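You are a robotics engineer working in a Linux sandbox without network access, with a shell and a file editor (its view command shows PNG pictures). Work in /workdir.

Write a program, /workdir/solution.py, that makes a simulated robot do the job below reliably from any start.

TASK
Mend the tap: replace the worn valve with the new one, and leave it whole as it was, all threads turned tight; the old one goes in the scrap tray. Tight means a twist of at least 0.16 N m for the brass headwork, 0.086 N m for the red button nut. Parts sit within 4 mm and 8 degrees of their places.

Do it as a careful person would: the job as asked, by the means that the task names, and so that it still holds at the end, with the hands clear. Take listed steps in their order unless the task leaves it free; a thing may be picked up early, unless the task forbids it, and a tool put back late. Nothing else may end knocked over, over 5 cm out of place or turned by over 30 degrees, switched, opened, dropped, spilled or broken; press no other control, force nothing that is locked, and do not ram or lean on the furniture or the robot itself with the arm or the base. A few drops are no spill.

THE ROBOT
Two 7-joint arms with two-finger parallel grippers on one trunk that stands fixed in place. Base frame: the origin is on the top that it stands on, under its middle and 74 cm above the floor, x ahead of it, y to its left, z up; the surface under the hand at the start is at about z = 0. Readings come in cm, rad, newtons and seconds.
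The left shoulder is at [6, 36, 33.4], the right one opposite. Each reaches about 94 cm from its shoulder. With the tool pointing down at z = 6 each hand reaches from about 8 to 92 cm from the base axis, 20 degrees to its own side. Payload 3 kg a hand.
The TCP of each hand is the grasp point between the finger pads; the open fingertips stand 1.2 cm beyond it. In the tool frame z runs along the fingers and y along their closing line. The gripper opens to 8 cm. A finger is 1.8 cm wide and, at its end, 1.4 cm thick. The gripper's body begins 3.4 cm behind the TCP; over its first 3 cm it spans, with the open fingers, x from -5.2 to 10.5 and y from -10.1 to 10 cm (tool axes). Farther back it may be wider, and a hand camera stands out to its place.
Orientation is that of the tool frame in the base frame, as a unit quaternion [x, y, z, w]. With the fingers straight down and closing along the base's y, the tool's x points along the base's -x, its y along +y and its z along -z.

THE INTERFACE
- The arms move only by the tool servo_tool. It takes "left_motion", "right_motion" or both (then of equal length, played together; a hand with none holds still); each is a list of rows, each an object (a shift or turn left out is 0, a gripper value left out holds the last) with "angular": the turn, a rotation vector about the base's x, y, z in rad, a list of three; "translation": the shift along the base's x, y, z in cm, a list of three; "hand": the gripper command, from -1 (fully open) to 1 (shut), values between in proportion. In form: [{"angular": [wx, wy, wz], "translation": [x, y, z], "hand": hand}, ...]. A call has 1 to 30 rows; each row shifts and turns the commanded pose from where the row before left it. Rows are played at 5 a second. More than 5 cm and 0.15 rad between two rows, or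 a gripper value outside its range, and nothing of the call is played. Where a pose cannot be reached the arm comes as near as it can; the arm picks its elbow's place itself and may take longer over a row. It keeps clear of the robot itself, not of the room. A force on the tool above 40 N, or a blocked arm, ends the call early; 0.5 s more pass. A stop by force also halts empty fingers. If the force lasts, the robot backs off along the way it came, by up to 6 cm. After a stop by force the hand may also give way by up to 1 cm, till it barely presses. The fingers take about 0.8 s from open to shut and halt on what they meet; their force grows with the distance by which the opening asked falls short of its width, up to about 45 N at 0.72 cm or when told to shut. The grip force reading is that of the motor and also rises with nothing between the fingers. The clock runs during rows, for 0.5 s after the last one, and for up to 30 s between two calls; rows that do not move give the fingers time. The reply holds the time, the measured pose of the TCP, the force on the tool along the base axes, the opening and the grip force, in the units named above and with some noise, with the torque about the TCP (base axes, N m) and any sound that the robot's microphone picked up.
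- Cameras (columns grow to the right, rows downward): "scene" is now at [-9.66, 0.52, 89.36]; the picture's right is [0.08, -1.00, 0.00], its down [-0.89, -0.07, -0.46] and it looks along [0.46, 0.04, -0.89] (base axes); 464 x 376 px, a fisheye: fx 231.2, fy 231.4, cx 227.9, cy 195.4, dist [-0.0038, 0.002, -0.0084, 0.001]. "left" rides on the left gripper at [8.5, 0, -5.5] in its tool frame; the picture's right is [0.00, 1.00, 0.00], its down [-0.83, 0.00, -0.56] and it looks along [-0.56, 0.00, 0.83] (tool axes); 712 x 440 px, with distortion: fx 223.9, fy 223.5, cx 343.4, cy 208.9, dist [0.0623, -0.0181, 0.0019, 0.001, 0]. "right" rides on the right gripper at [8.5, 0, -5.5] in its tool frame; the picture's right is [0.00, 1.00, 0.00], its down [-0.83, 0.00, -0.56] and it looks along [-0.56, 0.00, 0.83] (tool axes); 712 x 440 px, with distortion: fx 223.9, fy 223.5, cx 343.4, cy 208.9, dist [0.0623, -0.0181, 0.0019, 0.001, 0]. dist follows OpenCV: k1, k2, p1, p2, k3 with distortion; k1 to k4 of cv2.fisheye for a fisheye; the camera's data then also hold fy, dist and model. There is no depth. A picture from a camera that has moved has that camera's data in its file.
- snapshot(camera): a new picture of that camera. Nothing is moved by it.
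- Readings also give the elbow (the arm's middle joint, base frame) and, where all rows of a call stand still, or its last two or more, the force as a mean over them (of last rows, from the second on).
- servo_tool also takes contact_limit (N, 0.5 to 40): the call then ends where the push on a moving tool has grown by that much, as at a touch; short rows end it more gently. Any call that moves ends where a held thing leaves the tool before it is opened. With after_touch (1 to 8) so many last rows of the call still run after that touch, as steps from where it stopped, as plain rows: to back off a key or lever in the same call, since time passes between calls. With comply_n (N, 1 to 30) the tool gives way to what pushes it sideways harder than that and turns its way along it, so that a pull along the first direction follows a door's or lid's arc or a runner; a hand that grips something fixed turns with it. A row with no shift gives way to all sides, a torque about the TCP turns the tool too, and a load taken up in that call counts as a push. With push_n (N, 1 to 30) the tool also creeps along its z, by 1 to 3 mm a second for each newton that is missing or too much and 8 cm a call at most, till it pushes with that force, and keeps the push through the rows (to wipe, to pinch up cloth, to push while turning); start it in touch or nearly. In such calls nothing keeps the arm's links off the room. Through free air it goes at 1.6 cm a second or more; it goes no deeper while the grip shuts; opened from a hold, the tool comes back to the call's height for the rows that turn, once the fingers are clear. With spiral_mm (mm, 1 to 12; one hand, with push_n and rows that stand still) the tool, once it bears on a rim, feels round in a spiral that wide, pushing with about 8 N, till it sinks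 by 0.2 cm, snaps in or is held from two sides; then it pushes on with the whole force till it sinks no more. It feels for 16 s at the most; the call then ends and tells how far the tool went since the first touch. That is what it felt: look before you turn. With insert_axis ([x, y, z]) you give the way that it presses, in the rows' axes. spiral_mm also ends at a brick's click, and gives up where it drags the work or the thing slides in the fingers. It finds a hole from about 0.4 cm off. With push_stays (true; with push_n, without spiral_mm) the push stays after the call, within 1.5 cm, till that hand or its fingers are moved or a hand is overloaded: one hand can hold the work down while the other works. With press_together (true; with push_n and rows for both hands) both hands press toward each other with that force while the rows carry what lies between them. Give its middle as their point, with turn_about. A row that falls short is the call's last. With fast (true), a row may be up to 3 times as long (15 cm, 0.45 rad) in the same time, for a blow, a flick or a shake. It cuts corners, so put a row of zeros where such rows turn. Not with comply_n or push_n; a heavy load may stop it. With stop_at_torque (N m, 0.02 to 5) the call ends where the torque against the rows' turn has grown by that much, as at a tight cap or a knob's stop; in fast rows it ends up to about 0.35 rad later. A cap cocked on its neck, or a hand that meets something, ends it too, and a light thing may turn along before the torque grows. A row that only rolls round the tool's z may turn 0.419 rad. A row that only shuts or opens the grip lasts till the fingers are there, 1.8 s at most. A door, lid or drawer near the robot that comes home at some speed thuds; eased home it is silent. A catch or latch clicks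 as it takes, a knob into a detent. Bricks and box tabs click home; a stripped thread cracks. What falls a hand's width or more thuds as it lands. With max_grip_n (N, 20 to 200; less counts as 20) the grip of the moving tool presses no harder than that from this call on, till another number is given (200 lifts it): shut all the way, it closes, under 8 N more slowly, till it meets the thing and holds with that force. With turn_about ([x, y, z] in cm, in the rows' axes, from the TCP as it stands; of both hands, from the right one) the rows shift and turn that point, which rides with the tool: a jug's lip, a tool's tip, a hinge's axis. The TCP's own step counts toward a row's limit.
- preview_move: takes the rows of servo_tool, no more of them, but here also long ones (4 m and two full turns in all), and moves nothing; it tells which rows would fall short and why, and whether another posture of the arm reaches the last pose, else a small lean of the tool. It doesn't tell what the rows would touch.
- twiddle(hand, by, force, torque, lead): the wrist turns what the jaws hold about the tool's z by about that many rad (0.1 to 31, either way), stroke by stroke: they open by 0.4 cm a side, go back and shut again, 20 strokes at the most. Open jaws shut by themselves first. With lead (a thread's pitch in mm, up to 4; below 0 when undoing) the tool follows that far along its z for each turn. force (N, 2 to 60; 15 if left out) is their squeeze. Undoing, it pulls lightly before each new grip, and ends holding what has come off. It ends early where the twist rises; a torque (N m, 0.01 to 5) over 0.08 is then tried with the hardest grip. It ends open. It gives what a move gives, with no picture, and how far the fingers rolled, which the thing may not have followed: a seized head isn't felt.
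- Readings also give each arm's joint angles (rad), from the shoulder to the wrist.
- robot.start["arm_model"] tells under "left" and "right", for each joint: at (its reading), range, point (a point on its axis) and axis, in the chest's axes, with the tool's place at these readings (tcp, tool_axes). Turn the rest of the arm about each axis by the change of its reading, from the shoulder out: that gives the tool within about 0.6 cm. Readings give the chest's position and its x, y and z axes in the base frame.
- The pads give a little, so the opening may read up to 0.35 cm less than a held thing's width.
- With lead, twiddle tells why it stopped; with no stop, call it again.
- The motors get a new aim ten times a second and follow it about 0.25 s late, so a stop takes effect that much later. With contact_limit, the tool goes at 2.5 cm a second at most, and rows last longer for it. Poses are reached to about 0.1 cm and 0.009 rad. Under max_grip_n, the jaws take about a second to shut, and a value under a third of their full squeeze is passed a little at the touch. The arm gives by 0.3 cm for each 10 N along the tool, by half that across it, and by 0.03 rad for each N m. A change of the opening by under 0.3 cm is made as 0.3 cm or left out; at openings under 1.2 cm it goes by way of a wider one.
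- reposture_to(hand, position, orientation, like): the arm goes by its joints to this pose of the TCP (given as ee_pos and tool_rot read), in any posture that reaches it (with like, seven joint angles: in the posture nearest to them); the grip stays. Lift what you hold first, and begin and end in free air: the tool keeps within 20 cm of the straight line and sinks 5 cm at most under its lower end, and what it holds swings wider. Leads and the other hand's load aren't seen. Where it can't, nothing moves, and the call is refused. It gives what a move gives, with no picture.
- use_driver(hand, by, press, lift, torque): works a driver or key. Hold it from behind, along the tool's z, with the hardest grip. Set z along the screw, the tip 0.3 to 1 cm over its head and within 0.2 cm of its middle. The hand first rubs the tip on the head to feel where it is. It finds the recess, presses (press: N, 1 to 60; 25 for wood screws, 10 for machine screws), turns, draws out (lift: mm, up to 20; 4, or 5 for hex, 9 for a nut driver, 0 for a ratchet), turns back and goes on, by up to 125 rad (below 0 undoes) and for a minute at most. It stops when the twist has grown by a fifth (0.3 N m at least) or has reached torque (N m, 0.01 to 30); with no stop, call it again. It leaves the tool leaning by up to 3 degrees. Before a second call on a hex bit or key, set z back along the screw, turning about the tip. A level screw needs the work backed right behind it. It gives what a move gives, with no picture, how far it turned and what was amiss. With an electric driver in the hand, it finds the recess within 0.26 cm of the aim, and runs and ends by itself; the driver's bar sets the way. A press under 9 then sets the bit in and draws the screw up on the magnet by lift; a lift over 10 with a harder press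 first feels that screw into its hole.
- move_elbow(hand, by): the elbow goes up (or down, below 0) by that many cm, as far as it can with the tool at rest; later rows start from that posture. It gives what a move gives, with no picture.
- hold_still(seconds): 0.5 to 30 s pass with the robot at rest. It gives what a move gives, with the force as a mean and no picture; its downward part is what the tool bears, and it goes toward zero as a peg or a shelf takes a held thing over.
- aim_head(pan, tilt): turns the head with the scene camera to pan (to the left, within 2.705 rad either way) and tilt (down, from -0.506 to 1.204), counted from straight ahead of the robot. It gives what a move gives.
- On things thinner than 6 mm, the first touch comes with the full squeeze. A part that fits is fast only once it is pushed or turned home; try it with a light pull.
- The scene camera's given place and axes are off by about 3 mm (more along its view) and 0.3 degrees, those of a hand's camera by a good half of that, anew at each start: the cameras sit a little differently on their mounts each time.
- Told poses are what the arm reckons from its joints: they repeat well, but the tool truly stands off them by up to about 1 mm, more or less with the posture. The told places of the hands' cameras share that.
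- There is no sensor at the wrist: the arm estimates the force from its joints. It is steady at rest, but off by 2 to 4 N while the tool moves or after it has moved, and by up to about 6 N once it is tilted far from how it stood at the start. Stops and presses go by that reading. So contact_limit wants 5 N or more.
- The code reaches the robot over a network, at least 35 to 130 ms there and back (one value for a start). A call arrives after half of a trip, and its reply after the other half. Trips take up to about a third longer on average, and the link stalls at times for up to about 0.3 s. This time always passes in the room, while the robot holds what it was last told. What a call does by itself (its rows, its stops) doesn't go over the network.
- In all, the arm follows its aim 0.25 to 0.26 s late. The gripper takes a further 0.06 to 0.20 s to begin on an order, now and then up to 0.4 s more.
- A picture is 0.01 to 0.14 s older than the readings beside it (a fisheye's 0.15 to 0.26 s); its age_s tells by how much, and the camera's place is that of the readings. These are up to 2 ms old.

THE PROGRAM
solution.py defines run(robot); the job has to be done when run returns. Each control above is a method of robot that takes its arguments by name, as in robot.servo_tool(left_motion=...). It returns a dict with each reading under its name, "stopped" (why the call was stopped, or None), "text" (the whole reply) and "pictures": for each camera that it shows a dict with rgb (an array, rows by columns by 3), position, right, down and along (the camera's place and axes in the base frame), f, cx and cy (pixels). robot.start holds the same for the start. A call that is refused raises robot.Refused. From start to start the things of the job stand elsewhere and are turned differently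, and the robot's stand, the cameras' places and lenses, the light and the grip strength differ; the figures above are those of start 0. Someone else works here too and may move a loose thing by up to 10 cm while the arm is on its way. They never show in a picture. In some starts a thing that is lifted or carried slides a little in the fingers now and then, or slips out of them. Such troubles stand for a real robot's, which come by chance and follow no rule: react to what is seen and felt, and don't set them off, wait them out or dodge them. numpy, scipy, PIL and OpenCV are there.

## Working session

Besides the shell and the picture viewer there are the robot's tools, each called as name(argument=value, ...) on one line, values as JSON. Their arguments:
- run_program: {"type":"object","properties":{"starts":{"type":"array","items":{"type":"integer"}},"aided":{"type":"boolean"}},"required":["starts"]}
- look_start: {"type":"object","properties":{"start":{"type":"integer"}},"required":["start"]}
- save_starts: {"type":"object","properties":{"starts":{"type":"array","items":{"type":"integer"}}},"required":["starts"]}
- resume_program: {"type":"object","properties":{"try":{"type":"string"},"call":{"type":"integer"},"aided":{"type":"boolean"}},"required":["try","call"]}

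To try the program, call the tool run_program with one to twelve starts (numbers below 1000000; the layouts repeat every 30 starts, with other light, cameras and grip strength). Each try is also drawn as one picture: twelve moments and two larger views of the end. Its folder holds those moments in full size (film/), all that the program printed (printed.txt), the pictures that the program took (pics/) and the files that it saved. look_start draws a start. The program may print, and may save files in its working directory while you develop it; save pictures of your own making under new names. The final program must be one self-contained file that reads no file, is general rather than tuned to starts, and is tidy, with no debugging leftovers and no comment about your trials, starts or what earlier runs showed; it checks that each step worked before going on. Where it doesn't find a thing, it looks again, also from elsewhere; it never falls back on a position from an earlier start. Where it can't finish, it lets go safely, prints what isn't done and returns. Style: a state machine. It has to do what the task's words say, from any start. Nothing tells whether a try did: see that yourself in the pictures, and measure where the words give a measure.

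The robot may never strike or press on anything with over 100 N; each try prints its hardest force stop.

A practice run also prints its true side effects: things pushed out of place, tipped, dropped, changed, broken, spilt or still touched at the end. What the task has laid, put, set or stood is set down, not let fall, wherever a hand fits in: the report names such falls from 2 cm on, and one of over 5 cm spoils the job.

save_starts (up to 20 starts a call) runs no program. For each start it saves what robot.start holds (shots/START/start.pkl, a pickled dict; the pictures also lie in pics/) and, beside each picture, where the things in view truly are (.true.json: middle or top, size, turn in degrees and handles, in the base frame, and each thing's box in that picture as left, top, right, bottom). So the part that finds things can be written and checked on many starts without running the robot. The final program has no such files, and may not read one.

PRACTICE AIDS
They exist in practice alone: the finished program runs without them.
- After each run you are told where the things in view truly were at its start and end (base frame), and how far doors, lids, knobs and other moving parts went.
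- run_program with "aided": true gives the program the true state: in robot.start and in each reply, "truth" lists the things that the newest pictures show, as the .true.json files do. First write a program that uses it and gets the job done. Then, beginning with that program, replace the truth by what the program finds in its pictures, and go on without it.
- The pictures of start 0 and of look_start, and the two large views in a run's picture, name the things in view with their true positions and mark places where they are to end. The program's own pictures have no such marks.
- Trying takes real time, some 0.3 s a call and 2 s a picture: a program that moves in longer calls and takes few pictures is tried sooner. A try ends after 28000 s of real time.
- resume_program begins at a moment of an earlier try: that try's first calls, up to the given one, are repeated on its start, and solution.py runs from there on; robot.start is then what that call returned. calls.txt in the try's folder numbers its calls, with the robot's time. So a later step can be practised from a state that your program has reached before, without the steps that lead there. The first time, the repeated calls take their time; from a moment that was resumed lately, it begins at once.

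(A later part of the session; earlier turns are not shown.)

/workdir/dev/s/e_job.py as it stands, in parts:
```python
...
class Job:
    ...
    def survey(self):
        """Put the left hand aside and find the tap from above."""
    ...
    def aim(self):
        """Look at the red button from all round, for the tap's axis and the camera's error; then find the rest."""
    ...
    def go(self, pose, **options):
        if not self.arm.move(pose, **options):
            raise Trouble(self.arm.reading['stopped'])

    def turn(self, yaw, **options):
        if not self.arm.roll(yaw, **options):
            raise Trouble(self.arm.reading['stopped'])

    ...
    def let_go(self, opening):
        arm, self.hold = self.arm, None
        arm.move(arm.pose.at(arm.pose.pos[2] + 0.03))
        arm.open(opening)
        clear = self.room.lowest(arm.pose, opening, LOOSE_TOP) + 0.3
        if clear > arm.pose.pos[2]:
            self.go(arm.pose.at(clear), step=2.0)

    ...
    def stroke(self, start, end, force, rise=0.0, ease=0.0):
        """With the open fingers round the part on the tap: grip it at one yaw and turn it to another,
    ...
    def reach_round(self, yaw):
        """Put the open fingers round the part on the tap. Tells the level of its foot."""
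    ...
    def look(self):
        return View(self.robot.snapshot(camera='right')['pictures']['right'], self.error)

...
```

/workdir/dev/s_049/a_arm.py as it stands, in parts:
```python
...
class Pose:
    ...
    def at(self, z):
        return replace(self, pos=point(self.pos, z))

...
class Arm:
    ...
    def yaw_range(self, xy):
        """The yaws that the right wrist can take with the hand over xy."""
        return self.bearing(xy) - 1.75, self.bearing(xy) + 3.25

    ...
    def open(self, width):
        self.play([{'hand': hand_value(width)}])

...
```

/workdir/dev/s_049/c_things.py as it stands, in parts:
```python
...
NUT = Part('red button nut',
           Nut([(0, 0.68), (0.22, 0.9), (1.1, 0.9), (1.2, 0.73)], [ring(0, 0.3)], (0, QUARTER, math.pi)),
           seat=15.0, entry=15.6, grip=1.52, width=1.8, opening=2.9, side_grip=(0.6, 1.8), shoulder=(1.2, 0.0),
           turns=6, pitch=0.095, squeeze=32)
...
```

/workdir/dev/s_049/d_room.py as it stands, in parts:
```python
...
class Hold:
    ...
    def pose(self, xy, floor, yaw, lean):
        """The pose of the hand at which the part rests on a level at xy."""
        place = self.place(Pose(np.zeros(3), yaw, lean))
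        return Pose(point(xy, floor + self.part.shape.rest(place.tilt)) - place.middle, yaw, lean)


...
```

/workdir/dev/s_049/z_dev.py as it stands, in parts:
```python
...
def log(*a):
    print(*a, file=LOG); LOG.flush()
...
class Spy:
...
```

```bash
cd /workdir && cat dev/s/e_job.py
```

```text
# --------------------------------------------------------------------------------------------------
# The job: a state machine. Each state is a method that returns the next state, or raises Trouble.
# --------------------------------------------------------------------------------------------------

STATIONS = [Pose(np.array([24.0, 0, 38]), 0.0), Pose(np.array([40.0, -20, 36]), 0.0), Pose(np.array([32.0, 20, 36]), 0.6)]
SPARE_STATIONS = [Pose(np.array([46.0, 0, 34]), 0.0), Pose(np.array([42.0, -8, 34]), 2.6), Pose(np.array([38.0, 16, 34]), 3.2)]
REST = np.array([36.0, -10, 28])
OVER_TAP = 18.5
LIGHT, FULL = 22, 200
NUT_TWIST = 0.086
HANDLE_ASKEW = 0.11
PATIENCE = 30


class Job:
    def __init__(self, robot):
        self.robot, self.arm, self.room = robot, Arm(robot, 'right'), Room()
        self.error = np.zeros(8)        # of the hand camera's told place
        self.surveyed = []              # the pictures from the stations, to compare later ones with
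        self.part = NUT                 # the part that is being worked on
        self.hold = None                # how it sits in the hand, while it is carried
        self.grips = []                 # the measured poses in which the hand has held a part that is fast on the tap
        self.sound = 0                  # how many parts on the tap are known to sit as they should in the end
        self.unseen = []                # loose parts that have to be looked for
        self.doubted = None             # a part that counts as on the tap, but may not be there
        self.in_the_way = None          # a loose part that has to be moved before its neighbour can be gripped
        self.worn_fell = False          # whether the worn valve has fallen and not been laid down since
        self.handle_yaw = None          # of the handle as it was found, from the spout
        self.square_yaw = None          # of the spindle's square once the headwork is tight, from the spout
        self.tap_in_doubt = False       # whether there has been trouble at the tap since it was last sighted
        self.shove = np.zeros(3)        # how far the tap has shifted and turned since the survey
        self.tries = Counter()          # how often each part has been looked for or has given trouble

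    def run(self):
        state = self.survey
        while state not in (self.finish, self.give_up):
            try:
                state = state()
            except (Trouble, self.robot.Refused) as trouble:
                print(f'{self.part.name}: {trouble}')
                self.tries[self.part] += PATIENCE // 4 * ('passed its limit' in str(trouble)) + 2 * isinstance(trouble, OutOfReach)
                state = self.recover if self.room.tray else self.give_up
            self.tries[self.part] += state in (self.find, self.recover)
            if self.tries[self.part] > PATIENCE:
                state = self.give_up
        with suppress(Trouble, self.robot.Refused):
            state()
        self.report()

    def report(self):
        undone = [f'the {part.name} is not fitted' for part in MENDED[self.sound:]]
        if not self.room.in_tray(WORN_VALVE):
            undone.insert(0, 'the worn valve is not in the scrap tray')
        print('Not done: ' + ', '.join(undone) if undone else 'The tap is mended and the worn valve is in the scrap tray.')

    def due(self):
        """The part that has to be handled next, or None."""
        if self.in_the_way:
            return self.in_the_way
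        if len(self.room.stack) > self.sound:
            return self.room.stack[-1]
        if not self.room.in_tray(WORN_VALVE) or self.worn_fell and self.tries[WORN_VALVE] < PATIENCE / 3:
            return WORN_VALVE
        return MENDED[self.sound] if self.sound < len(MENDED) else None

    # ---- States ----------------------------------------------------------------------------------

    def survey(self):
        """Put the left hand aside and find the tap from above."""
        left = Arm(self.robot, 'left')
        left.move(left.pose.at(46))
        left.move(Pose(np.array([38.0, 50, 46]), 0.0))
        self.go(self.arm.pose.at(max(self.arm.pose.pos[2], 38)), width=8.0)
        for stations in (STATIONS, SPARE_STATIONS):
            for station in stations:
                self.go(station)
                self.surveyed.append(self.look().picture)
            views = self.survey_views()[-3:]
            button = find_button(views, [35, 5], 35)
            tap = button and locate(views, PLATE, Place(point(button.xy, PLATE_TOP)), 0.8, np.arange(0, TURN, 0.04))
            if tap and tap.score > 0.2:
                self.room.tap = replace(tap, middle=point(button.xy, PLATE_TOP))
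                self.room.see_rest(views)
                return self.aim
        raise Trouble('the tap is not to be seen')

    def aim(self):
        """Look at the red button from all round, for the tap's axis and the camera's error; then find the rest."""
        room = self.room
        sightings = [(view, find_button([view], room.tap.xy, 2.5)) for view in self.survey_views()]
        for yaw, ahead, z in ((0.0, 5, 21), (1.6, 0, 19.5), (3.15, 5, 21), (3.15, 0, 19.5)):
            with suppress(OutOfReach):
                self.fly(Pose(point(room.tap.xy + ahead * heading(yaw), z), yaw))
            view = self.look()
            sightings.append((view, find_button([view], room.tap.xy, 2.5)))
        if sum(button is not None for _, button in sightings[-4:]) < 3:
            raise Trouble('its red top does not show from near by')
        room.tap.middle[:2], self.error = fit_camera([(view, button) for view, button in sightings if button])
        views = self.survey_views()
        room.see_rest(views)
        if not (room.see_tray(views, [35, 0], 45) or room.see_tray(self.tour(SPARE_STATIONS), [35, 0], 45)):
            raise Trouble('the scrap tray is not to be seen')
        near = (room.board or room.tap).xy
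        middle, _ = patch(views, BRASS, point(near, 1.2), 10 if room.board else 30, 1.8)
        room.loose[NEW_VALVE] = Place(point(middle, 2.5), score=1.0)
        return self.choose

    def choose(self):
        """Decide which part is next. Large parts are looked for first, as a small one can be mistaken for a piece of them."""
        self.ease(0.55)
        if self.tap_in_doubt:
            return self.resight
        part = max(self.unseen, key=lambda part: part.shape.span) if self.unseen else self.due()
        if part is None:
            return self.finish
        self.part = part
        return self.take if part in self.room.stack else self.find

    def resight(self):
        """See by its foot plate whether the tap has been shoved."""
        room, self.tap_in_doubt = self.room, False
        then, now = (locate(views, PLATE, room.tap, 6.0, room.tap.yaw + np.linspace(-0.6, 0.6, 41), cell=0.12)
                     for views in (self.survey_views()[:len(STATIONS)], self.tour(STATIONS)))
        change = np.append(now.xy - then.xy, now.yaw - then.yaw) - self.shove
        if now.score > 0.25 and np.any(np.abs(change) > [0.12, 0.12, 0.03]):
            room.tap = Place(room.tap.middle + point(change, 0), room.tap.yaw + change[2])
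            self.shove += change
            self.grips.clear()
        return self.choose

    def take(self):
        """Put the fingers round the top part on the tap, and grip it unless it has to be unscrewed."""
        room, arm, part = self.room, self.arm, self.part
        yaw = self.near_yaw(arm.pose.yaw, room.tap.xy)
        if part is HANDLE:
            handle = self.see_on_tap()
            if self.handle_yaw is None:
                self.handle_yaw = handle.yaw - room.tap.yaw
            yaw = self.near_yaw(handle.yaw + QUARTER / 2, room.tap.xy, QUARTER)
        elif part.turns:
            yaw = arm.yaw_range(room.tap.xy)[0]
        foot = self.reach_round(yaw)
        if part.turns:
            return lambda: self.unscrew(foot)
        self.grip(part.width)
        self.come_off(foot)
        return self.set_down

    def unscrew(self, foot):
        """Undo the part stroke by stroke till it comes away."""
        arm, part = self.arm, self.part
        low, high = arm.yaw_range(self.room.tap.xy)
        left = TURN * part.turns * np.clip((part.mouth - foot) / (part.mouth - part.seat), 0, 1)
        for count in range(2 * math.ceil(TURN * part.turns / (high - low))):
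            self.stroke(low, high, FULL, rise=part.pitch * np.clip(left, 0, high - low) / TURN, ease=0.0 if count else 0.6)
            left -= high - low
            level = arm.measured[2]
            if left < 2.0 and self.comes_away():
                self.come_off(part.mouth + arm.measured[2] - level)
                return self.set_down
            arm.open(part.opening)
        raise Trouble('it does not come off its thread')

    def set_down(self):
        """Stand the held part, as upright as can be, on a free spot; the worn valve goes in the scrap tray."""
        room, arm, part, hold = self.room, self.arm, self.part, self.hold
        self.ease(1.5)
        if part is WORN_VALVE:
            self.hover(self.first_in_reach(self.set_down_poses()))
            if not room.see_tray([self.look()], room.tray.xy, 18):
                raise Trouble('the scrap tray does not show')
        pose = self.first_in_reach(self.set_down_poses())
        clear = room.lowest(pose, hold.width)
        self.fly(pose.at(max(pose.pos[2] + hold.doubt + 1.5, clear + 0.5)))
        if not self.touch(max(pose.pos[2] - 0.8, clear - 0.2)) and clear < pose.pos[2] - 0.5:
            raise Trouble('there is nothing to stand it on')
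        self.check_hold()
        room.loose[part] = replace(hold.place(pose), score=float(not hold.doubt))
        self.let_go(min(hold.width + 1.6, 8.0))
        self.worn_fell, self.in_the_way = self.worn_fell and part is not WORN_VALVE, None
        if part is WORN_VALVE or hold.doubt or hold.place(pose).tilt > 0.1:
            self.unseen.append(part)
        return self.choose

    def find(self):
        """See where and how the part lies: where it was last known to be, or else wherever it has got to."""
        room, part = self.room, self.part
        last = room.loose.pop(part, None)
        place = self.examine(last.xy) if last else None
        if place is None:
            print(f'{part.name}: looking for it')
            place = self.search(last.xy if last else room.tap.xy)
            self.unseen += room.neighbours(place.xy, 9) if place.score else []
        room.loose[part] = place
        self.unseen = [other for other in self.unseen if other is not part]
        if self.unseen or place.score and part is not self.due():
            return self.choose
        return self.pick if place.score and not room.failures(place.xy) else self.fetch

    def pick(self):
        """Grip the part where it lies. A round one is gripped a second time, crosswise, which centres it."""
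        room, arm, part = self.room, self.arm, self.part
        place = room.loose[part]
        room.failed.append(place.xy)
        width = part.width if place.tilt == 0 else part.side_grip[1]
        opening = part.opening if place.tilt == 0 else min(width + 1.8, 8.0)
        poses, crowd = self.pick_poses(place, opening), room.neighbours(place.xy, 8, without=part)
        if crowd and not poses and not self.in_the_way:
            self.in_the_way = crowd[0]
            return self.choose
        pose = self.first_in_reach(poses)
        self.fly(pose, opening)
        self.grip(width)
        crosswise = self.crosswise(pose, opening) if place.tilt == 0 else None
        if crosswise and arm.reaches([crosswise]):
            arm.open(opening)
            self.turn(crosswise.yaw)
            self.grip(width)
        if part is HANDLE and place.tilt == 0:
            place = replace(place, yaw=arm.pose.yaw + QUARTER / 2)
        self.hold = Hold.of(part, replace(place, middle=place.middle + point(arm.pose.pos - pose.pos, 0)), arm.pose, width)
        self.take_up()
        return self.fit if part not in (WORN_VALVE, self.in_the_way) and place.tilt == pose.lean == 0 else self.set_down

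    def fetch(self):
        """Grip the part anyhow, to bring it into the open: it lies askew, or where it cannot be taken properly."""
        room, arm, part = self.room, self.arm, self.part
        room.failed.append(room.loose[part].xy)
        opening = min(max(2 * part.shape.radius, part.shape.height) + 2.2, 8.0)
        pose = self.first_in_reach(self.fetch_poses(opening))
        self.fly(pose, opening)
        arm.move(self.round_loose(pose.yaw, pose.lean).at(pose.pos[2]), step=0.3, contact_limit=7)
        arm.adopt()
        arm.shut(LIGHT)
        self.go(pose, step=0.5)
        if arm.width < 0.3:
            raise Trouble('it is not between the fingers')
        standing = Place(pose.pos + [0, 0, part.shape.height / 2 - finger_depth(pose.lean)])
        self.hold = Hold.of(part, standing, pose, 0.55, doubt=3.0)
        self.take_up()
        self.hold.width = arm.width
        return self.set_down

    def fit(self):
        """Lower the held part onto the tap by feel. The headwork's turn in the fingers is seen first,
        as it settles how the handle will stand."""
        room, part = self.room, self.part
        if part is HEADWORK:
            self.hover(self.first_in_reach(self.fit_poses()))
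            held = self.hold.place(self.arm.pose)
            seen = locate([self.look()], part.shape, held, 0.2, held.yaw + np.linspace(-0.4, 0.4, 9), cell=0.05)
            self.hold.spin += seen.yaw - held.yaw
        pose = self.first_in_reach(self.fit_poses())
        turns = (0.0, TURN / 12, -TURN / 12) if part is HANDLE else (0.0, 0.0)
        if not any(self.goes_home(replace(pose, yaw=pose.yaw + turn)) for turn in turns):
            raise Trouble('it does not go home')
        if part.turns:
            return self.screw
        room.stack.append(part)
        self.let_go(part.opening)
        return self.check

    def screw(self):
        """Start the thread under a light push, and run the part down to a little short of its seat."""
        room, arm, part = self.room, self.arm, self.part
        low, high = arm.yaw_range(room.tap.xy)
        left = TURN * part.turns - (arm.pose.yaw - low) - 0.7
        self.turn(low, push_n=4)
        arm.shut(part.squeeze)
        if self.comes_away():
            raise Trouble('its thread does not take')
        room.stack.append(part)
        self.hold = None
        arm.open(part.opening)
        while left > 0.3:
            angle = min(left, high - low)
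            self.stroke(high, high - angle, part.squeeze, rise=-part.pitch * angle / TURN)
            arm.open(part.opening)
            left -= angle
        return self.tighten_nut if part is NUT else self.tighten_headwork

    def tighten_headwork(self):
        """Turn the headwork with the hardest grip till pictures show that it follows no more."""
        room, part, yaws = self.room, self.part, []
< truncated lines 287-535 >
....measured[2] - before > 0.35

    def goes_home(self, pose):
        """Lower the held part to a pose on the tap, feeling round for the way in where it meets a rim."""
        arm, part, home = self.arm, self.part, pose.pos[2]
        self.fly(pose.at(home + part.entry - part.mouth + 0.5))
        if self.touch(home - 0.5) and arm.measured[2] > home + 0.3:
            self.check_hold()
            arm.play([{}] * 3, push_n=8, spiral_mm=3, insert_axis=[0, 0, -1])
            arm.adopt()
            self.touch(home - 0.5)
        self.check_hold()
        if arm.measured[2] > home + 0.3:
            self.lift()
            return False
        return True

    def stroke(self, start, end, force, rise=0.0, ease=0.0):
        """With the open fingers round the part on the tap: grip it at one yaw and turn it to another,
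        at first slowly by the angle ease."""
        arm = self.arm
        if abs(arm.pose.yaw - start) > 0.01:
            self.turn(start)
        self.settle(replace(arm.pose, pos=point(self.room.tap.xy, arm.pose.pos[2])))
        self.grip(self.part.width, force)
        self.grips.append(Pose(arm.measured, start))
        if ease:
            self.turn(start + math.copysign(ease, end - start), step=0.1)
        if abs(arm.pose.yaw - end) > 0.01:
            self.turn(end, rise=rise)
        self.grips.append(Pose(arm.measured, end))
        self.centre_tap()

    def take_up(self):
        """Lift the gripped part from where it lay loose."""
        del self.room.loose[self.part]
        self.room.failed.clear()
        self.lift()

    def come_off(self, foot):
        """Lift the gripped part, whose foot is at that level, off the tap, without lifting the tap."""
        arm, part = self.arm, self.part
        hold = Hold.of(part, Place(point(arm.pose.pos, foot + part.shape.height / 2)), arm.pose, part.width)
        self.go(arm.pose.at(arm.pose.pos[2] + 1.5), step=0.5, contact_limit=15)
        self.hold = hold
        self.room.stack.remove(part)
        self.check_hold()

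    def feel(self, yaw):
        """The level of the part's foot on the tap, by a touch on its shoulder. A part that is missed here
        is first doubted; it counts as gone only when it is missed again."""
        room, arm, part = self.room, self.arm, self.part
        height, opening = part.shoulder
        over_foot, above = height + TIP + 0.08, Pose(point(room.tap.xy, OVER_TAP), yaw)
        if arm.pose.pos[2] < OVER_TAP:
            self.go(arm.pose.at(OVER_TAP))
        self.ease(1.2)
        try:
            self.hover(above, opening)
        except OutOfReach:
            self.rest()
            self.hover(above, opening)
        met = not arm.move(above.at(part.seat + over_foot + 0.5), step=0.4, contact_limit=7)
        if not (met or self.touch(part.seat + over_foot - 0.6)):
            if part is self.doubted:
                room.stack.remove(part)
                self.unseen += [*room.neighbours(room.tap.xy, 15), part]
            self.doubted = part if part in room.stack else None
            raise Trouble('it is not to be felt on the tap')
        self.doubted = None
        if arm.measured[2] - over_foot > part.entry + 1:
            raise Trouble('something else is on the tap')
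        return arm.measured[2] - over_foot

    def reach_round(self, yaw):
        """Put the open fingers round the part on the tap. Tells the level of its foot."""
        arm, part = self.arm, self.part
        foot = self.feel(yaw)
        foot = part.seat if foot < part.seat + 0.06 else foot
        self.go(arm.pose.at(arm.pose.pos[2] + 0.2))
        arm.open(part.opening)
        self.go(arm.pose.at(foot + part.grip), step=0.4, contact_limit=9)
        return foot

    def centre_tap(self):
        """Each grip centres the hand on the tap's axis along its closing line; the pictures are put right to match."""
        closing = np.array([heading(grip.yaw + QUARTER) for grip in self.grips])
        offsets = [line @ (grip.pos[:2] - self.room.tap.xy) for line, grip in zip(closing, self.grips)]
        shift = np.linalg.lstsq(closing, offsets, rcond=0.2)[0]
        self.room.tap.middle[:2] += shift
        self.error[6:] += shift

    # ---- Choosing poses --------------------------------------------------------------------------

    def crosswise(self, pose, opening):
        """A clear pose at right angles to a straight grip on a round part, or None."""
        low, high = self.arm.yaw_range(pose.pos)
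        for turn in (QUARTER, -QUARTER):
            other = replace(pose, yaw=pose.yaw + turn)
            if self.part is not HANDLE and pose.lean == 0 and low < other.yaw < high and all(
                    self.room.lowest(on_way, opening, without=self.part) <= pose.pos[2] for on_way in pose.way_to(other, 5)):
                return other
        return None

    def pick_poses(self, place, opening):
        """Clear poses to grip the part in, the best first. A fallen part is taken with the hand leaning
        against the turn that will stand it up."""
        room, part, shape = self.room, self.part, self.part.shape
        ranked = []
        if place.tilt == 0:
            target = place.middle + [0, 0, part.grip - shape.height / 2]
            yaws = self.yaws(target, place.yaw + QUARTER / 2, QUARTER) if part is HANDLE else self.yaws(target, step=math.pi / 16)
            choices = [(yaw, lean, 10 * abs(lean)) for yaw, lean in product(yaws, (0.0, -0.2, 0.25, -0.35, 0.4, -0.5, 0.55, -0.65))]
        else:
            target = place.put(np.array([0, 0, part.side_grip[0] - shape.height / 2]))
            step = math.pi if place.tilt < math.pi else QUARTER if part is HANDLE else math.pi / 6
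            choices = []
            for yaw, lean in product(self.yaws(target, place.yaw, step), np.arange(-0.9, 0.6, 0.07)):
                forward = place.tilt < math.pi and math.cos(yaw - place.yaw) > 0
                choices.append((yaw, lean, 10 * (lean + 0.9 if forward else 0.55 - lean)))
        for yaw, lean, cost in choices:
            pose = Pose(target, yaw, lean)
            pose = pose.at(max(target[2], place.middle[2] - shape.rest(place.tilt) + finger_depth(lean)))
            margins = [margin for margin in (0.3, 0.0, -0.3) if room.lowest(pose, opening, margin=margin, without=part) <= pose.pos[2]]
            if margins:
                single = place.tilt == 0 and not self.crosswise(pose, opening)
                cramped = max(0.0, lean * math.cos(yaw - self.arm.bearing(target)))
                ranked.append((cost - 4 * margins[0] + single + 3 * cramped + 0.1 * abs(yaw - self.arm.pose.yaw), pose))
        return [pose for _, pose in sorted(ranked, key=lambda entry: entry[0])]

    def round_loose(self, yaw, lean, back=0.0):
        """The pose, but for its level, with the fingertips either side of the loose part, or so far back from there."""
        return Pose(point(self.room.loose[self.part].xy - (0.6 * lean + math.copysign(back, lean)) * heading(yaw), 0), yaw, lean)

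    def fetch_poses(self, opening):
        """Clear poses from which the fingers can slide round the part, with nothing else between them:
        low, straight and near ones first, turned anew at each try."""
        room, part = self.room, self.part
        block, ranked = room.loose_block(part), []
        for yaw, lean, back in product(self.yaws(block.xy), (0.0, -0.25, 0.25, -0.5, 0.5, -0.7, -0.9), (0.0, 0.8, 2.2)):
            pose = self.round_loose(yaw, lean, back)
            level = max(block.top - 3, *(room.lowest(pose, width, margin=0.1, without=part) + 0.05 for width in np.linspace(0, opening, 4)))
            if level < block.top + 0.7:
                ranked.append((level + abs(lean) + back + 0.2 * math.cos(2 * yaw + 2 * len(room.failed)), pose.at(level)))
        return [pose for _, pose in sorted(ranked, key=lambda entry: entry[0])]

    def set_down_poses(self):
        """Clear poses in which the held part stands on a free spot, those that leave it most upright first.
        The cover rolls over onto its dome unless it is laid down squarely on one of its faces."""
        room, hold, arm = self.room, self.hold, self.arm
        if self.part is WORN_VALVE:
            outward = heading(arm.bearing(room.tray.xy))
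            spots, floor = [room.tray.xy + out * outward for out in (1.5, 3.0, 4.0, -1.5)], TRAY_FLOOR
        else:
            spots, floor = room.free_spots(self.part)[self.tries[self.part] % 12::12][:6], 0.0

        def askew(lean):
            tilt = hold.place(Pose(np.zeros(3), 0.0, lean)).tilt
            topples = self.part is COVER and tilt > 0.7 and all(abs(tilt - face - 0.04) > 0.03 for face in COVER.shape.tilts)
            return tilt + topples

        for lean, spot in product(sorted(np.round(np.arange(-1.5, 0.95, 0.05), 2) + 0.0, key=askew), spots):
            gap = 0.05 if abs(lean) < 0.3 else {COVER: 0.05, HANDLE: 1.8}.get(self.part, 0.6)
            for yaw in self.yaws(spot, arm.pose.yaw, math.pi / 6):
                pose = hold.pose(spot, floor, yaw, lean)
                if room.lowest(pose, min(hold.width + 1.6, 8.0)) <= pose.pos[2] + gap:
                    yield pose

    def fit_poses(self):
        """Poses in which the held part stands on the tap, turned as it should be."""
        room, arm, part, hold = self.room, self.arm, self.part, self.hold
        high = arm.yaw_range(room.tap.xy)[1]
        if part is HANDLE:
            yaws = [self.near_yaw(room.tap.yaw + self.square_yaw - hold.spin, room.tap.xy, QUARTER)]
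        elif part is HEADWORK:
            yaws = [high - 0.2 - (high - 0.2 - room.tap.yaw - self.handle_yaw + hold.spin) % QUARTER]
        else:
            yaws = [high - 0.8] if part.turns else [self.near_yaw(arm.pose.yaw, room.tap.xy), *self.yaws(room.tap.xy)]
        return [hold.pose(room.tap.xy, part.mouth, yaw, 0.0) for yaw in yaws]

    # ---- Looking ---------------------------------------------------------------------------------

    def look(self):
        return View(self.robot.snapshot(camera='right')['pictures']['right'], self.error)

    def survey_views(self):
        return [View(picture, self.error) for picture in self.surveyed]

    def tour(self, stations):
        views = []
        for station in stations:
            self.ease(1.2)
            self.fly(station, 8.0)
            views.append(self.look())
        return views

    def look_at(self, xy, floor, shy_of=(), away=8.0):
        """A view of the part at xy from as near as the hand gets; with shy_of, a slanting one from another side
        than those yaws."""
        middle = point(xy, floor + self.part.shape.height / 2)

        def poses():
            for lean, ahead in [(0.0, 6.0), (0.0, 0.0), (0.4, 6.0), (-0.3, 0.0), (0.6, 8.0), (-0.6, 0.0)][bool(shy_of):]:
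                for yaw in self.yaws(xy, self.arm.pose.yaw, math.pi / 8):
                    if all(abs(wrap(yaw - other)) > 1.5 for other in shy_of):
                        pose = Pose(middle - orientation(yaw, lean).apply([ahead, 0, away]), yaw, lean)
                        clear = pose.at(max(pose.pos[2], self.room.lowest(pose, 8.0, LOOSE_TOP) + 0.1))
                        in_sight = floor > BODY_TOP / 2 or self.room.in_sight(xy, clear.pos + pose.rot.apply(CAMERA))
                        if in_sight and clear.pos[2] < pose.pos[2] + 6:
                            yield clear

        aim = self.first_in_reach(poses())
        self.hover(aim, 8.0)
        with suppress(OutOfReach):
            self.fly(aim)
        return self.look()

    def see_on_tap(self):
        room, part = self.room, self.part
        view = self.look_at(room.tap.xy, part.seat, away=4.0)
        place = find_part([view], part.shape, room.tap.xy, [part.seat], 0.5, tilts=[0.0])
        if place.score < 0.25:
            raise Trouble('it does not show on the tap')
        return place

    def examine(self, xy):
        """The part's place if it lies near xy, or None. Unless it plainly stands upright it is seen from three sides."""
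        room, shape, views, yaws, place = self.room, self.part.shape, [], [], Place(point(xy, 0))
        self.ease(1.2)
        with suppress(OutOfReach):
            while len(views) < 3:
                views.append(self.look_at(place.xy, room.levels(place.xy)[-1], yaws))
                yaws.append(self.arm.pose.yaw)
                if len(views) == 1:
                    for reach in (3.0, 1.0):
                        place = find_part(views, shape, place.xy, room.levels(place.xy), reach)
                    if place.score < 0.3:
                        return None
                    if place.tilt == 0 and place.score > 0.5 and self.convinces(place, views):
                        return place
        if not views:
            return None
        place = find_part(views, shape, place.xy, room.levels(place.xy), 1.0)
        return place if place.score > 0.36 and self.convinces(place, views) else None

    def convinces(self, place, views):
        """Whether the part can lie where its shape was matched, and no other loose part fits much better there."""
        room = self.room
        rivals = {part.shape for part in (WORN_VALVE, *MENDED) if part not in room.stack} - {self.part.shape}
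        return room.could_lie_at(place.xy, self.part, views) and all(
            find_part(views, rival, place.xy, room.levels(place.xy), 1.0).score < place.score + 0.12 for rival in rivals)

    def search(self, near):
        """Look over the table for the part: first for what has changed since the survey, then for anything small.
        A change that looks like no posture of the part may be the part lying askew; such a place has no score."""
        room, part, found, suspects = self.room, self.part, [], []
        for stations, earlier in ((STATIONS, self.survey_views()), (SPARE_STATIONS, None)):
            views = self.tour(stations)
            room.see_tray(views, room.tray.xy, 18)
            spots = [xy for xy in oddities(views, earlier, point(near, 0.6), room.tap_points()) if room.could_lie_at(xy, part, views)]
            strange = [xy for xy in spots if not room.parts_at(xy, part)]
            for xy in strange[:4] + [xy for xy in spots if room.parts_at(xy, part)][:3] if earlier else strange[:8]:
                found += filter(None, [self.examine(xy)])
                if found and found[-1].score > 0.5:
                    break
            if found:
                return max(found, key=lambda place: place.score)
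            suspects += strange[:3] if earlier else []
            if not all(map(room.failures, suspects)):
                break
        if not suspects:
            self.tries[part] += PATIENCE // 3
            raise Trouble('it is nowhere to be seen')
        xy, tilt = min(suspects, key=lambda xy: 10 * room.failures(xy) + distance(xy, near)), min(part.shape.tilts, key=part.shape.rest)
        return Place(point(xy, room.levels(xy)[-1] + part.shape.rest(tilt)), 0.0, tilt)


def run(robot):
    Job(robot).run()
```

```bash
cd /workdir && sed -n 283,400p dev/s/e_job.py
```

```text
    def tighten_headwork(self):
        """Turn the headwork with the hardest grip till pictures show that it follows no more."""
        room, part, yaws = self.room, self.part, []
        middle = float(np.mean(self.arm.yaw_range(room.tap.xy)))
        for _ in range(3 * part.turns):
            self.reach_round(middle + 0.8)
            self.stroke(middle + 0.8, middle - 0.8, part.squeeze, ease=1.6)
            self.let_go(part.opening)
            yaws.append(self.see_on_tap().yaw)
            if len(yaws) > 1 and abs(wrap(yaws[-1] - yaws[-2], TURN / 6)) < 0.05:
                self.square_yaw = yaws[-1] - room.tap.yaw
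                if abs(wrap(self.square_yaw - self.handle_yaw, QUARTER)) > HANDLE_ASKEW and self.tries[part] < PATIENCE / 4:
                    raise Trouble('its square would leave the handle askew')
                return self.check
        raise Trouble('it does not get tight')

    def tighten_nut(self):
        """Turn the nut till the wrist feels more than the twist called for, then firm it up."""
        arm, part = self.arm, self.part
        middle = float(np.mean(arm.yaw_range(self.room.tap.xy)))
        self.reach_round(middle)
        arm.use(self.robot.twiddle, by=2 * TURN, force=part.squeeze, torque=1.5 * NUT_TWIST)
        if 'twist' not in (arm.reading['stopped'] or ''):
            raise Trouble('it does not get tight')
        arm.open(part.opening)
        self.stroke(middle, middle - 0.8, part.squeeze, ease=0.8)
        self.let_go(part.opening)
        return self.check

    def check(self):
        """Feel whether the part sits at its height."""
        if self.feel(self.arm.pose.yaw) > self.part.seat + 0.17:
            raise Trouble('it sits too high')
        self.sound += 1
        if self.sound == len(MENDED):
            self.unseen.append(WORN_VALVE)
        return self.choose

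    def recover(self):
        """Get clear, and take stock. A part that fell over the tap counts as on it till a touch tells otherwise;
        one that fell elsewhere is looked for, and so are those that it may have hit."""
        room, arm, part = self.room, self.arm, self.part
        arm.adopt()
        self.tap_in_doubt |= distance(arm.pose.pos, room.tap.xy) < 10
        if self.hold and self.still_held():
            self.rest()
            return self.set_down
        fell, where = self.hold is not None, point(arm.pose.pos, 0)
        self.hold = self.in_the_way = None
        if fell and distance(where, room.tap.xy) < 4:
            room.stack.append(part)
            self.doubted = part
        elif fell:
            self.unseen += [*room.neighbours(where, 15), part]
            room.loose[part] = Place(where)
        self.worn_fell |= fell and part is WORN_VALVE
        self.let_go(max(arm.width, part.opening))
        self.rest()
        return self.choose

    def give_up(self):
        """Put down what is held, if need be right where the hand is, and get clear."""
        if not self.room.tray:
            return
        if self.hold and self.still_held():
            try:
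                self.lift()
                self.set_down()
            except Trouble:
                self.touch(TIP + 0.2)
        self.let_go(max(self.arm.width, self.part.opening))
        self.finish()

    def finish(self):
        self.fly(STATIONS[1], 8.0)

    # ---- Moving ----------------------------------------------------------------------------------

    def go(self, pose, **options):
        if not self.arm.move(pose, **options):
            raise Trouble(self.arm.reading['stopped'])

    def turn(self, yaw, **options):
        if not self.arm.roll(yaw, **options):
            raise Trouble(self.arm.reading['stopped'])

    def settle(self, pose):
        """In free air: bring the hand to the pose as it is measured, not just as it was told."""
        if distance(self.arm.measured, self.arm.pose.pos) > 0.13:
            self.arm.adopt()
        if distance(self.arm.pose.pos, pose.pos) > 0.03:
            self.go(pose)

    def near_yaw(self, yaw, xy, period=0.01):
        """The yaw in the wrist's range that is nearest to the hand's own, and the same as yaw after a period."""
        low, high = self.arm.yaw_range(xy)
        middle = np.clip(self.arm.pose.yaw, low + 0.3 + period / 2, high - 0.3 - period / 2)
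        return float(middle + wrap(yaw - middle, period))

    def yaws(self, xy, first=0.0, step=math.pi / 12):
        """The yaws in the wrist's range that are whole steps from the first, the easiest to go to first."""
        low, high = self.arm.yaw_range(xy)
        easiest = np.clip(self.arm.pose.yaw, low + 1, high - 1)
        return sorted(np.arange(low + (first - low) % step, high, step), key=lambda yaw: abs(yaw - easiest))

    def flight_level(self, pose):
        """The level at which the hand and its load can get over the pose from where they are."""
        start = self.arm.pose
        floor = TUB_TOP if distance(start.pos, pose.pos) > 10 else LOOSE_TOP
        return 0.7 + max(self.room.lowest(on_way, 8.0, floor, margin=1.2, hold=self.hold)
                         for on_way in [start, *start.way_to(pose, 14)])

    def in_reach(self, pose):
        start = self.arm.pose
        if not self.room.clear_of_wall(start, pose):
            return False
        level = max(self.flight_level(pose), pose.pos[2])
```

```bash
cd /workdir && sed -n 400,540p dev/s/e_job.py; cat dev/s/z_dev.py
```

```text
        level = max(self.flight_level(pose), pose.pos[2])
        over = start.at(max(level, start.pos[2]))
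        return self.arm.reaches([over, *over.way_to(pose.at(level), 4), pose.at(pose.pos[2] - 0.3)])

    def first_in_reach(self, poses):
        """The first of the poses that the hand can get to from where it is, or else from rest.
        Of a long row of poses only a sample is tried."""
        from_here, from_rest = tee(poses)
        for pose in filter(self.in_reach, islice(from_here, 40)):
            return pose
        self.rest()
        for pose in filter(self.in_reach, chain(islice(from_rest, 200), islice(from_rest, 0, None, 7))):
            return pose
        raise OutOfReach

    def hover(self, pose, opening=None):
        """Rise, and fly till the hand is over the pose."""
        arm = self.arm
        if distance(arm.pose.pos, pose.pos) + abs(arm.pose.yaw - pose.yaw) + abs(arm.pose.lean - pose.lean) > 0.6:
            if not self.room.clear_of_wall(arm.pose, pose):
                self.rest()
            level = self.flight_level(pose)
            if arm.pose.pos[2] < level:
                self.go(arm.pose.at(level))
            if abs(pose.yaw - arm.pose.yaw) > 1.2 and arm.pose.lean == 0 and distance(arm.pose.pos, self.room.tap.xy) < 6:
                self.turn(float(np.clip(pose.yaw, *arm.yaw_range(arm.pose.pos))))
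            self.go(pose.at(max(level, pose.pos[2])), width=opening)
        else:
            self.go(pose.at(max(arm.pose.pos[2], pose.pos[2])))
        self.settle(arm.pose)
        if opening is not None and abs(arm.width - opening) > 0.3:
            arm.open(opening)
        self.check_hold()

    def fly(self, pose, opening=None):
        """Go to a pose from above. Where anything may be in the way, the hand sinks slowly and stops at a touch."""
        arm = self.arm
        self.hover(pose, opening)
        safe = max(pose.pos[2], self.room.lowest(pose, arm.width, LOOSE_TOP, hold=self.hold))
        if arm.pose.pos[2] > safe + 0.05:
            self.go(pose.at(safe))
        if arm.pose.pos[2] > pose.pos[2] + 0.05:
            self.go(pose, step=0.5, contact_limit=9)

    def touch(self, z):
        """Lower the hand to z or till it meets something. Tells whether it met something."""
        pose = self.arm.pose
        return z < pose.pos[2] - 0.02 and not self.arm.move(pose.at(z), step=0.15, contact_limit=6)

    def lift(self):
        self.go(self.arm.pose.at(self.arm.pose.pos[2] + 1.5), step=0.5)
        self.check_hold()

    def let_go(self, opening):
        arm, self.hold = self.arm, None
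        arm.move(arm.pose.at(arm.pose.pos[2] + 0.03))
        arm.open(opening)
        clear = self.room.lowest(arm.pose, opening, LOOSE_TOP) + 0.3
        if clear > arm.pose.pos[2]:
            self.go(arm.pose.at(clear), step=2.0)

    def ease(self, slack):
        """Rest the arm where the hand leans, the elbow has drifted aside or the wrist has folded over."""
        arm = self.arm
        if arm.pose.lean or abs(arm.joints[2]) > slack or abs(arm.joints[4]) > 1.5:
            self.rest()

    def rest(self):
        """Draw the hand up and back, and put the arm in its easy posture."""
        arm = self.arm
        back = np.array([np.clip(arm.pose.pos[0], 24, REST[0]), *REST[1:]]) if arm.pose.lean else REST
        while arm.pose.pos[2] < (level := self.flight_level(replace(arm.pose, pos=back))):
            self.climb(level + 0.1)
        if arm.joints[1] > 0.2 and 0.4 < abs(arm.joints[2]) < QUARTER:
            arm.use(self.robot.move_elbow, by=30)
        with suppress(OutOfReach):
            self.go(replace(arm.pose, pos=back))
        yaw, bearing = self.near_yaw(arm.pose.yaw, REST), arm.bearing(REST)
        for _ in range(8):
            with suppress(self.robot.Refused):
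                arm.use(self.robot.reposture_to, position=REST.tolist(), orientation=orientation(yaw).as_quat().tolist(),
                        like=[bearing, -0.2, 0.0, 2.5, 0.0, 0.8, bearing - yaw])
                break
        self.check_hold()
        if distance(arm.pose.pos, back) > 15:
            raise OutOfReach

    def climb(self, level):
        """Rise to a level: straight up, or first a little aside where the robot itself is in the way."""
        room, arm, start = self.room, self.arm, self.arm.pose

        def ways():
            yield [start.at(level)]
            for far, turn, side in product((3, 6), (0, -0.7, 0.7), np.arange(0, -TURN, -TURN / 8)):
                aside = Pose(start.pos + point(far * heading(side), 0), start.yaw + turn, start.lean)
                low = max(start.pos[2], *(room.lowest(pose, arm.width, hold=self.hold) for pose in start.way_to(aside, 5)))
                if aside.pos[0] <= start.pos[0] or room.clear_of_wall(start, aside):
                    yield [start.at(low), aside.at(low), aside.at(max(low, level))]

        way = next(filter(arm.reaches, ways()), None)
        if way is None:
            raise OutOfReach
        for pose in way:
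            self.go(pose)

    # ---- Holding and feeling ---------------------------------------------------------------------

    def grip(self, width, force=LIGHT):
        """Shut the fingers on the part. The headwork's gland is so low that they first go down onto its shoulder."""
        arm = self.arm
        if self.part is HEADWORK and width == HEADWORK.width:
            self.go(arm.pose.at(arm.pose.pos[2] + 0.2))
            arm.open(HEADWORK.shoulder[1])
            self.touch(arm.pose.pos[2] - 0.7)
        arm.shut(force)
        if not -0.33 < arm.width - width < 0.45:
            raise Trouble('it is not between the fingers')

    def still_held(self):
        return self.arm.width > self.hold.width - 0.33

    def check_hold(self):
        if self.hold and not self.still_held():
            raise Trouble('it has slipped out of the fingers')

    def comes_away(self):
        """Whether the gripped part follows a light pull."""
        arm, before, width = self.arm, self.arm.measured[2], self.arm.width
        arm.move(arm.pose.at(before))
        for _ in range(2):
            arm.move(arm.pose.at(before + 0.7), step=0.1, contact_limit=8)
            if arm.width < width - 0.33:
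                raise Trouble('it has slipped out of the fingers')
            if not 0.12 < arm.measured[2] - before < 0.45:
                break
        return arm.measured[2] - before > 0.35

    def goes_home(self, pose):
        """Lower the held part to a pose on the tap, feeling round for the way in where it meets a rim."""
        arm, part, home = self.arm, self.part, pose.pos[2]
        self.fly(pose.at(home + part.entry - part.mouth + 0.5))


# ---- development harness ----
import pickle, time, traceback
LOG = open('log.txt', 'w')
def log(*a):
    print(*a, file=LOG); LOG.flush()
def r2(v, n=2): return np.round(np.asarray(v, float), n).tolist()
TRUE = {NUT: 'red button nut', HANDLE: 'cross handle', COLLAR: 'black spindle collar', COVER: 'bell cover', HEADWORK: 'brass headwork', NEW_VALVE: 'new valve', WORN_VALVE: 'worn valve'}

class Spy:
    def __init__(s, robot):
        s.r = robot; s.start = robot.start; s.Refused = robot.Refused; s.T = {}; s.n = 0; s.t = 0; s.job = None; s.state = ''; s.previews = 0
        s.note(robot.start)
    def note(s, rep):
        for t in rep.get('truth', []) or []: s.T[t['name']] = dict(t, seen=s.n)
        s.t = rep.get('t', s.t)
    def snapshot(s, camera):
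        rep = s.r.snapshot(camera=camera); s.n += 1; s.note(rep)
        pic = dict(rep['pictures'][camera]); ok, pic['rgb'] = cv2.imencode('.png', pic['rgb'])
        pickle.dump(dict(pic=pic, truth=rep.get('truth'), known=dict(s.T), error=s.job.error.copy(), tap=s.job.room.tap and (s.job.room.tap.middle.copy(), s.job.room.tap.yaw)), open('%03d_%s.pk' % (s.n, s.state), 'wb'))
        return rep
    def preview_move(s, **k):
        s.previews += 1; return s.r.preview_move(**k)
    def __getattr__(s, name):
        f = getattr(s.r, name)
        def call(**k):
            rep = f(**k); s.note(rep)
            rows = k.get('right_motion'); opts = {a: b for a, b in k.items() if 'motion' not in a}
            if 'left_motion' not in k:
                log('      . %6.1f' % rep['t'], name[:5], len(rows or []), [r['hand'] for r in rows or [] if 'hand' in r] or '', opts or '', r2(rep['right_ee_pos']), 'F', rep['right_wrist_force'], 'T', rep['right_ft_torque'][2], 'w', rep['right_grip_width'], 'q', r2(rep['right_joint angles'], 1), (rep['stopped'] or '')[:90], *[l for l in rep['text'].split('\n') if l.startswith(('fingers', 'strokes', 'sound', 'heard', 'the right tool'))])
            return rep
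        return call

def truth(spy, part):
    t = spy.T.get(TRUE[part])
    return '-' if not t else '%s yaw %s tilt %s%s' % (t['centre'], t['yaw'], t.get('tilt'), '' if t['seen'] == spy.n else ' (old)')
def show(p): return p and '%s yaw %d tilt %d score %.2f' % (r2(p.middle), math.degrees(p.yaw), math.degrees(p.tilt), p.score)

def spied(name, after=None):
    plain = getattr(Job, name)
    def state(self, *a, **k):
        spy = self.robot
        if after is None:
            spy.state = name + '_' + self.part.name.split()[-1]
            if name != 'choose': log('%6.1f' % spy.t, name.upper(), self.part.name, 'previews', spy.previews, 'cpu %.0f' % time.process_time())
        try: out = plain(self, *a, **k)
        except (Trouble, spy.Refused) as e:
            log('   TROUBLE in', name, ':', str(e)[:200]); raise
        if after: log('  ', name, after(self, out, *a))
        return out
    setattr(Job, name, state)
for _n in ('survey', 'aim', 'choose', 'resight', 'take', 'unscrew', 'set_down', 'find', 'pick', 'fetch', 'fit', 'screw', 'tighten_headwork', 'tighten_nut', 'check', 'recover', 'give_up', 'finish'): spied(_n)
spied('examine', lambda s, out, xy: '%s -> %s | true %s' % (r2(xy, 1), show(out), truth(s.robot, s.part)))
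spied('see_on_tap', lambda s, out: '%s | true %s' % (show(out), truth(s.robot, s.part)))
spied('feel', lambda s, out, yaw: 'foot-seat %s' % (out and round(out - s.part.seat, 2)))
spied('first_in_reach', lambda s, p, poses: '%s yaw %.2f lean %.2f' % (r2(p.pos), p.yaw, p.lean))
_centre = Job.centre_tap
def centre(s):
    _centre(s); log('      centre', r2(s.room.tap.xy), r2(s.error[6:]))
Job.centre_tap = centre
_screw = Job.screw
def screw(s):
    s.look(); log('   contact', truth(s.robot, s.part), 'wanted', round(math.degrees(s.room.tap.yaw + s.handle_yaw)), 'axis', r2(s.room.tap.xy)); return _screw(s)
Job.screw = screw
_locate = locate
def locate(views, shape, guess, reach, *a, **k):
    out = _locate(views, shape, guess, reach, *a, **k)
    if shape is HEADWORK.shape: log('   in hand', show(out), 'expected', round(math.degrees(guess.yaw)))
    elif shape is not BUTTON: log('      locate', [n for n in ('PLATE', 'TRAY', 'BOARD', 'TUB', 'LEAFLET') if globals()[n] is shape][0], show(out))
    return out
_find_part = find_part
def find_part(views, *a, **k):
    out = _find_part(views, *a, **k); log('      find_part', [p.name for p in MENDED if p.shape is a[0]][0], len(views), show(out)); return out

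def run(robot):
    spy = Spy(robot); job = spy.job = Job(spy)
    try: job.run()
    except Exception:
        log(traceback.format_exc()); print(traceback.format_exc()[-900:])
    log('END', spy.t, 'troubles', {p.name: n for p, n in job.tries.items()})
```

```bash
cd /workdir && cat > dev/s/x6.py <<'EOF'


def run(robot):
    spy = Spy(robot); job = spy.job = Job(spy); arm = job.arm; room = job.room
    try:
        job.survey()
        try: job.aim()
        except Exception as e: log('aim', e)
        part = job.part = NUT
        mid = float(np.mean(arm.yaw_range(room.tap.xy)))
        def yaws():
            job.let_go(part.opening); job.look()
            return spy.T['red button nut']['yaw'], spy.T['cross handle']['yaw']
        job.reach_round(mid)
        job.stroke(mid, mid + 0.001, 32); arm.open(part.opening)
        job.stroke(mid + 1.5, mid + 1.501, 32); arm.open(part.opening)
        print('before', yaws())
        def mean_t():
            ts = [spy.hold_still(seconds=0.5)['right_ft_torque'][2] for _ in range(4)]
            return round(float(np.mean(ts)), 3)
        for force, by in ((32, 0.3), (200, 0.3), (200, 1.0), (200, 2.0)):
            job.reach_round(mid + by / 2)
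            job.stroke(mid + by / 2, mid + by / 2 + 0.001, force)
            t0 = mean_t()
            job.turn(mid - by / 2, step=0.03)
            t1 = mean_t()
            arm.open(part.opening)
            print('force', force, 'by', by, 'torque', t0, t1, 'yaws', yaws())
        job.go(arm.pose.at(24))
    except Exception:
        log(traceback.format_exc()); print(traceback.format_exc()[-900:])
EOF
dev/mk2.sh z_dev.py x6.py; ls -d */049_start148 2>/dev/null; tail -3 $(ls -d */049_start148)/calls.txt; tail -2 $(ls -d */049_start143)/calls.txt; grep -n "def roll" -A22 dev/s/a_arm.py; grep -n "^NUT" -A3 dev/s/c_things.py
```

```text
1695 /workdir/solution.py
runs/049_start148
523 789.5 s servo_tool
524 789.6 s snapshot
525 792.5 s servo_tool
1273 1099.3 s reposture_to
1274 1101.5 s servo_tool
164:    def roll(self, yaw, rise=0.0, step=0.4, **options):
165-        """Turn the upright hand about its own axis. Tells whether nothing stopped it."""
166-        count = max(1, math.ceil(abs(yaw - self.pose.yaw) / step))
167-        return self.follow(Pose(self.pose.pos + [0, 0, rise], yaw), count, rolling=True, **options)
168-
169-    def open(self, width):
170-        self.play([{'hand': hand_value(width)}])
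171-
172-    def shut(self, force):
173-        self.play([{'hand': 1.0}], max_grip_n=force)
174-
175-    def use(self, control, **arguments):
176-        """Call one of the robot's own routines, and go on from where it leaves the hand."""
177-        self.reading = control(hand=self.side, **arguments)
178-        self.adopt()
179-
180-    def reaches(self, poses):
181-        """Whether the hand can go through these poses one after the other."""
182-        rows = [{'translation': (after.pos - before.pos).tolist(), 'angular': (after.rot * before.rot.inv()).as_rotvec().tolist()}
183-                for before, after in zip([self.pose, *poses], poses)]
184-        return 'every row is in reach' in self.robot.preview_move(**{self.side + '_motion': rows})['text']
122:NUT = Part('red button nut',
123-           Nut([(0, 0.68), (0.22, 0.9), (1.1, 0.9), (1.2, 0.73)], [ring(0, 0.3)], (0, QUARTER, math.pi)),
124-           seat=15.0, entry=15.6, grip=1.52, width=1.8, opening=2.9, side_grip=(0.6, 1.8), shoulder=(1.2, 0.0),
125-           turns=6, pitch=0.095, squeeze=32)
```

resume_program(try="049_start148", call=525, aided=true)

```text
start 148: the program ran to its end; ended at 959 s after 132 calls; force stops 0; side effects: none; picture: runs/050_start148/film.png
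truly, at the start (base frame, cm): pillar tap middle [22.4, 21.1, 4.8], turned -69.0 degrees; new valve middle [32.0, 37.0, 2.6], turned -90.0 degrees; bell cover middle [23.8, 21.7, 11.0], turned -69.0 degrees; black spindle collar middle [23.8, 21.7, 13.1], turned -69.0 degrees; cross handle middle [23.8, 21.7, 14.4], turned -69.0 degrees; red button nut middle [23.8, 21.7, 15.6], turned -69.0 degrees; scrap top [33.0, -18.7, 0.4], turned -104.0 degrees; tap leaflet middle [54.2, 52.2, 13.3], turned -94.0 degrees; spares board middle [32.0, 37.0, 0.5], turned -90.0 degrees; orange t-shirt middle [64.3, 13.9, 3.6], its own corners (two of the hem, then the upper outer ends) [[56.4, 13.5, 0.5], [63.6, 14.3, 0.5], [69.2, 4.1, 0.5], [58.8, 21.6, 0.5]], the middle of its top edge [72.7, 11.6, 0.9], 21% lying open; white washing tub middle [64.0, 13.0, 4.5], turned -90.0 degrees
truly, at the end (base frame, cm): pillar tap middle [22.4, 21.1, 4.8], turned -69.0 degrees; new valve middle [23.8, 21.7, 9.8], turned -91.0 degrees; bell cover middle [23.8, 21.7, 11.0], turned -71.0 degrees; black spindle collar middle [23.8, 21.7, 13.1], turned -67.0 degrees; cross handle middle [23.8, 21.6, 14.4], turned -71.0 degrees; red button nut middle [23.8, 21.7, 15.6], turned 43.0 degrees; scrap top [33.0, -18.7, 0.4], turned -104.0 degrees; spares board middle [32.0, 37.0, 0.5], turned -90.0 degrees; tap leaflet middle [54.2, 52.2, 13.3], turned -94.0 degrees; orange t-shirt middle [64.3, 13.9, 3.6], its own corners (two of the hem, then the upper outer ends) [[56.4, 13.5, 0.5], [63.6, 14.3, 0.5], [69.2, 4.1, 0.5], [58.8, 21.6, 0.5]], the middle of its top edge [72.7, 11.6, 0.9], 21% lying open
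before (76.0, -70.0)
force 32 by 0.3 torque -0.122 -0.26 yaws (76.0, -70.0)
force 200 by 0.3 torque -0.11 -0.008 yaws (64.0, -70.0)
force 200 by 1.0 torque -0.147 0.005 yaws (48.0, -70.0)
force 200 by 2.0 torque -0.175 -0.247 yaws (43.0, -71.0)
Traceback (most recent call last):
  File "solution.py", line 1693, in run
    job.go(arm.pose.at(24))
    ~~~~~~^^^^^^^^^^^^^^^^^
  File "solution.py", line 1133, in go
    if not self.arm.move(pose, **options):
           ~~~~~~~~~~~~~^^^^^^^^^^^^^^^^^
  File "solution.py", line 162, in move
    return self.follow(aim, count, **options)
           ~~~~~~~~~~~^^^^^^^^^^^^^^^^^^^^^^^
  File "solution.py", line 155, in follow
    raise OutOfReach
<run_path>.OutOfReach: the hand cannot get there
```

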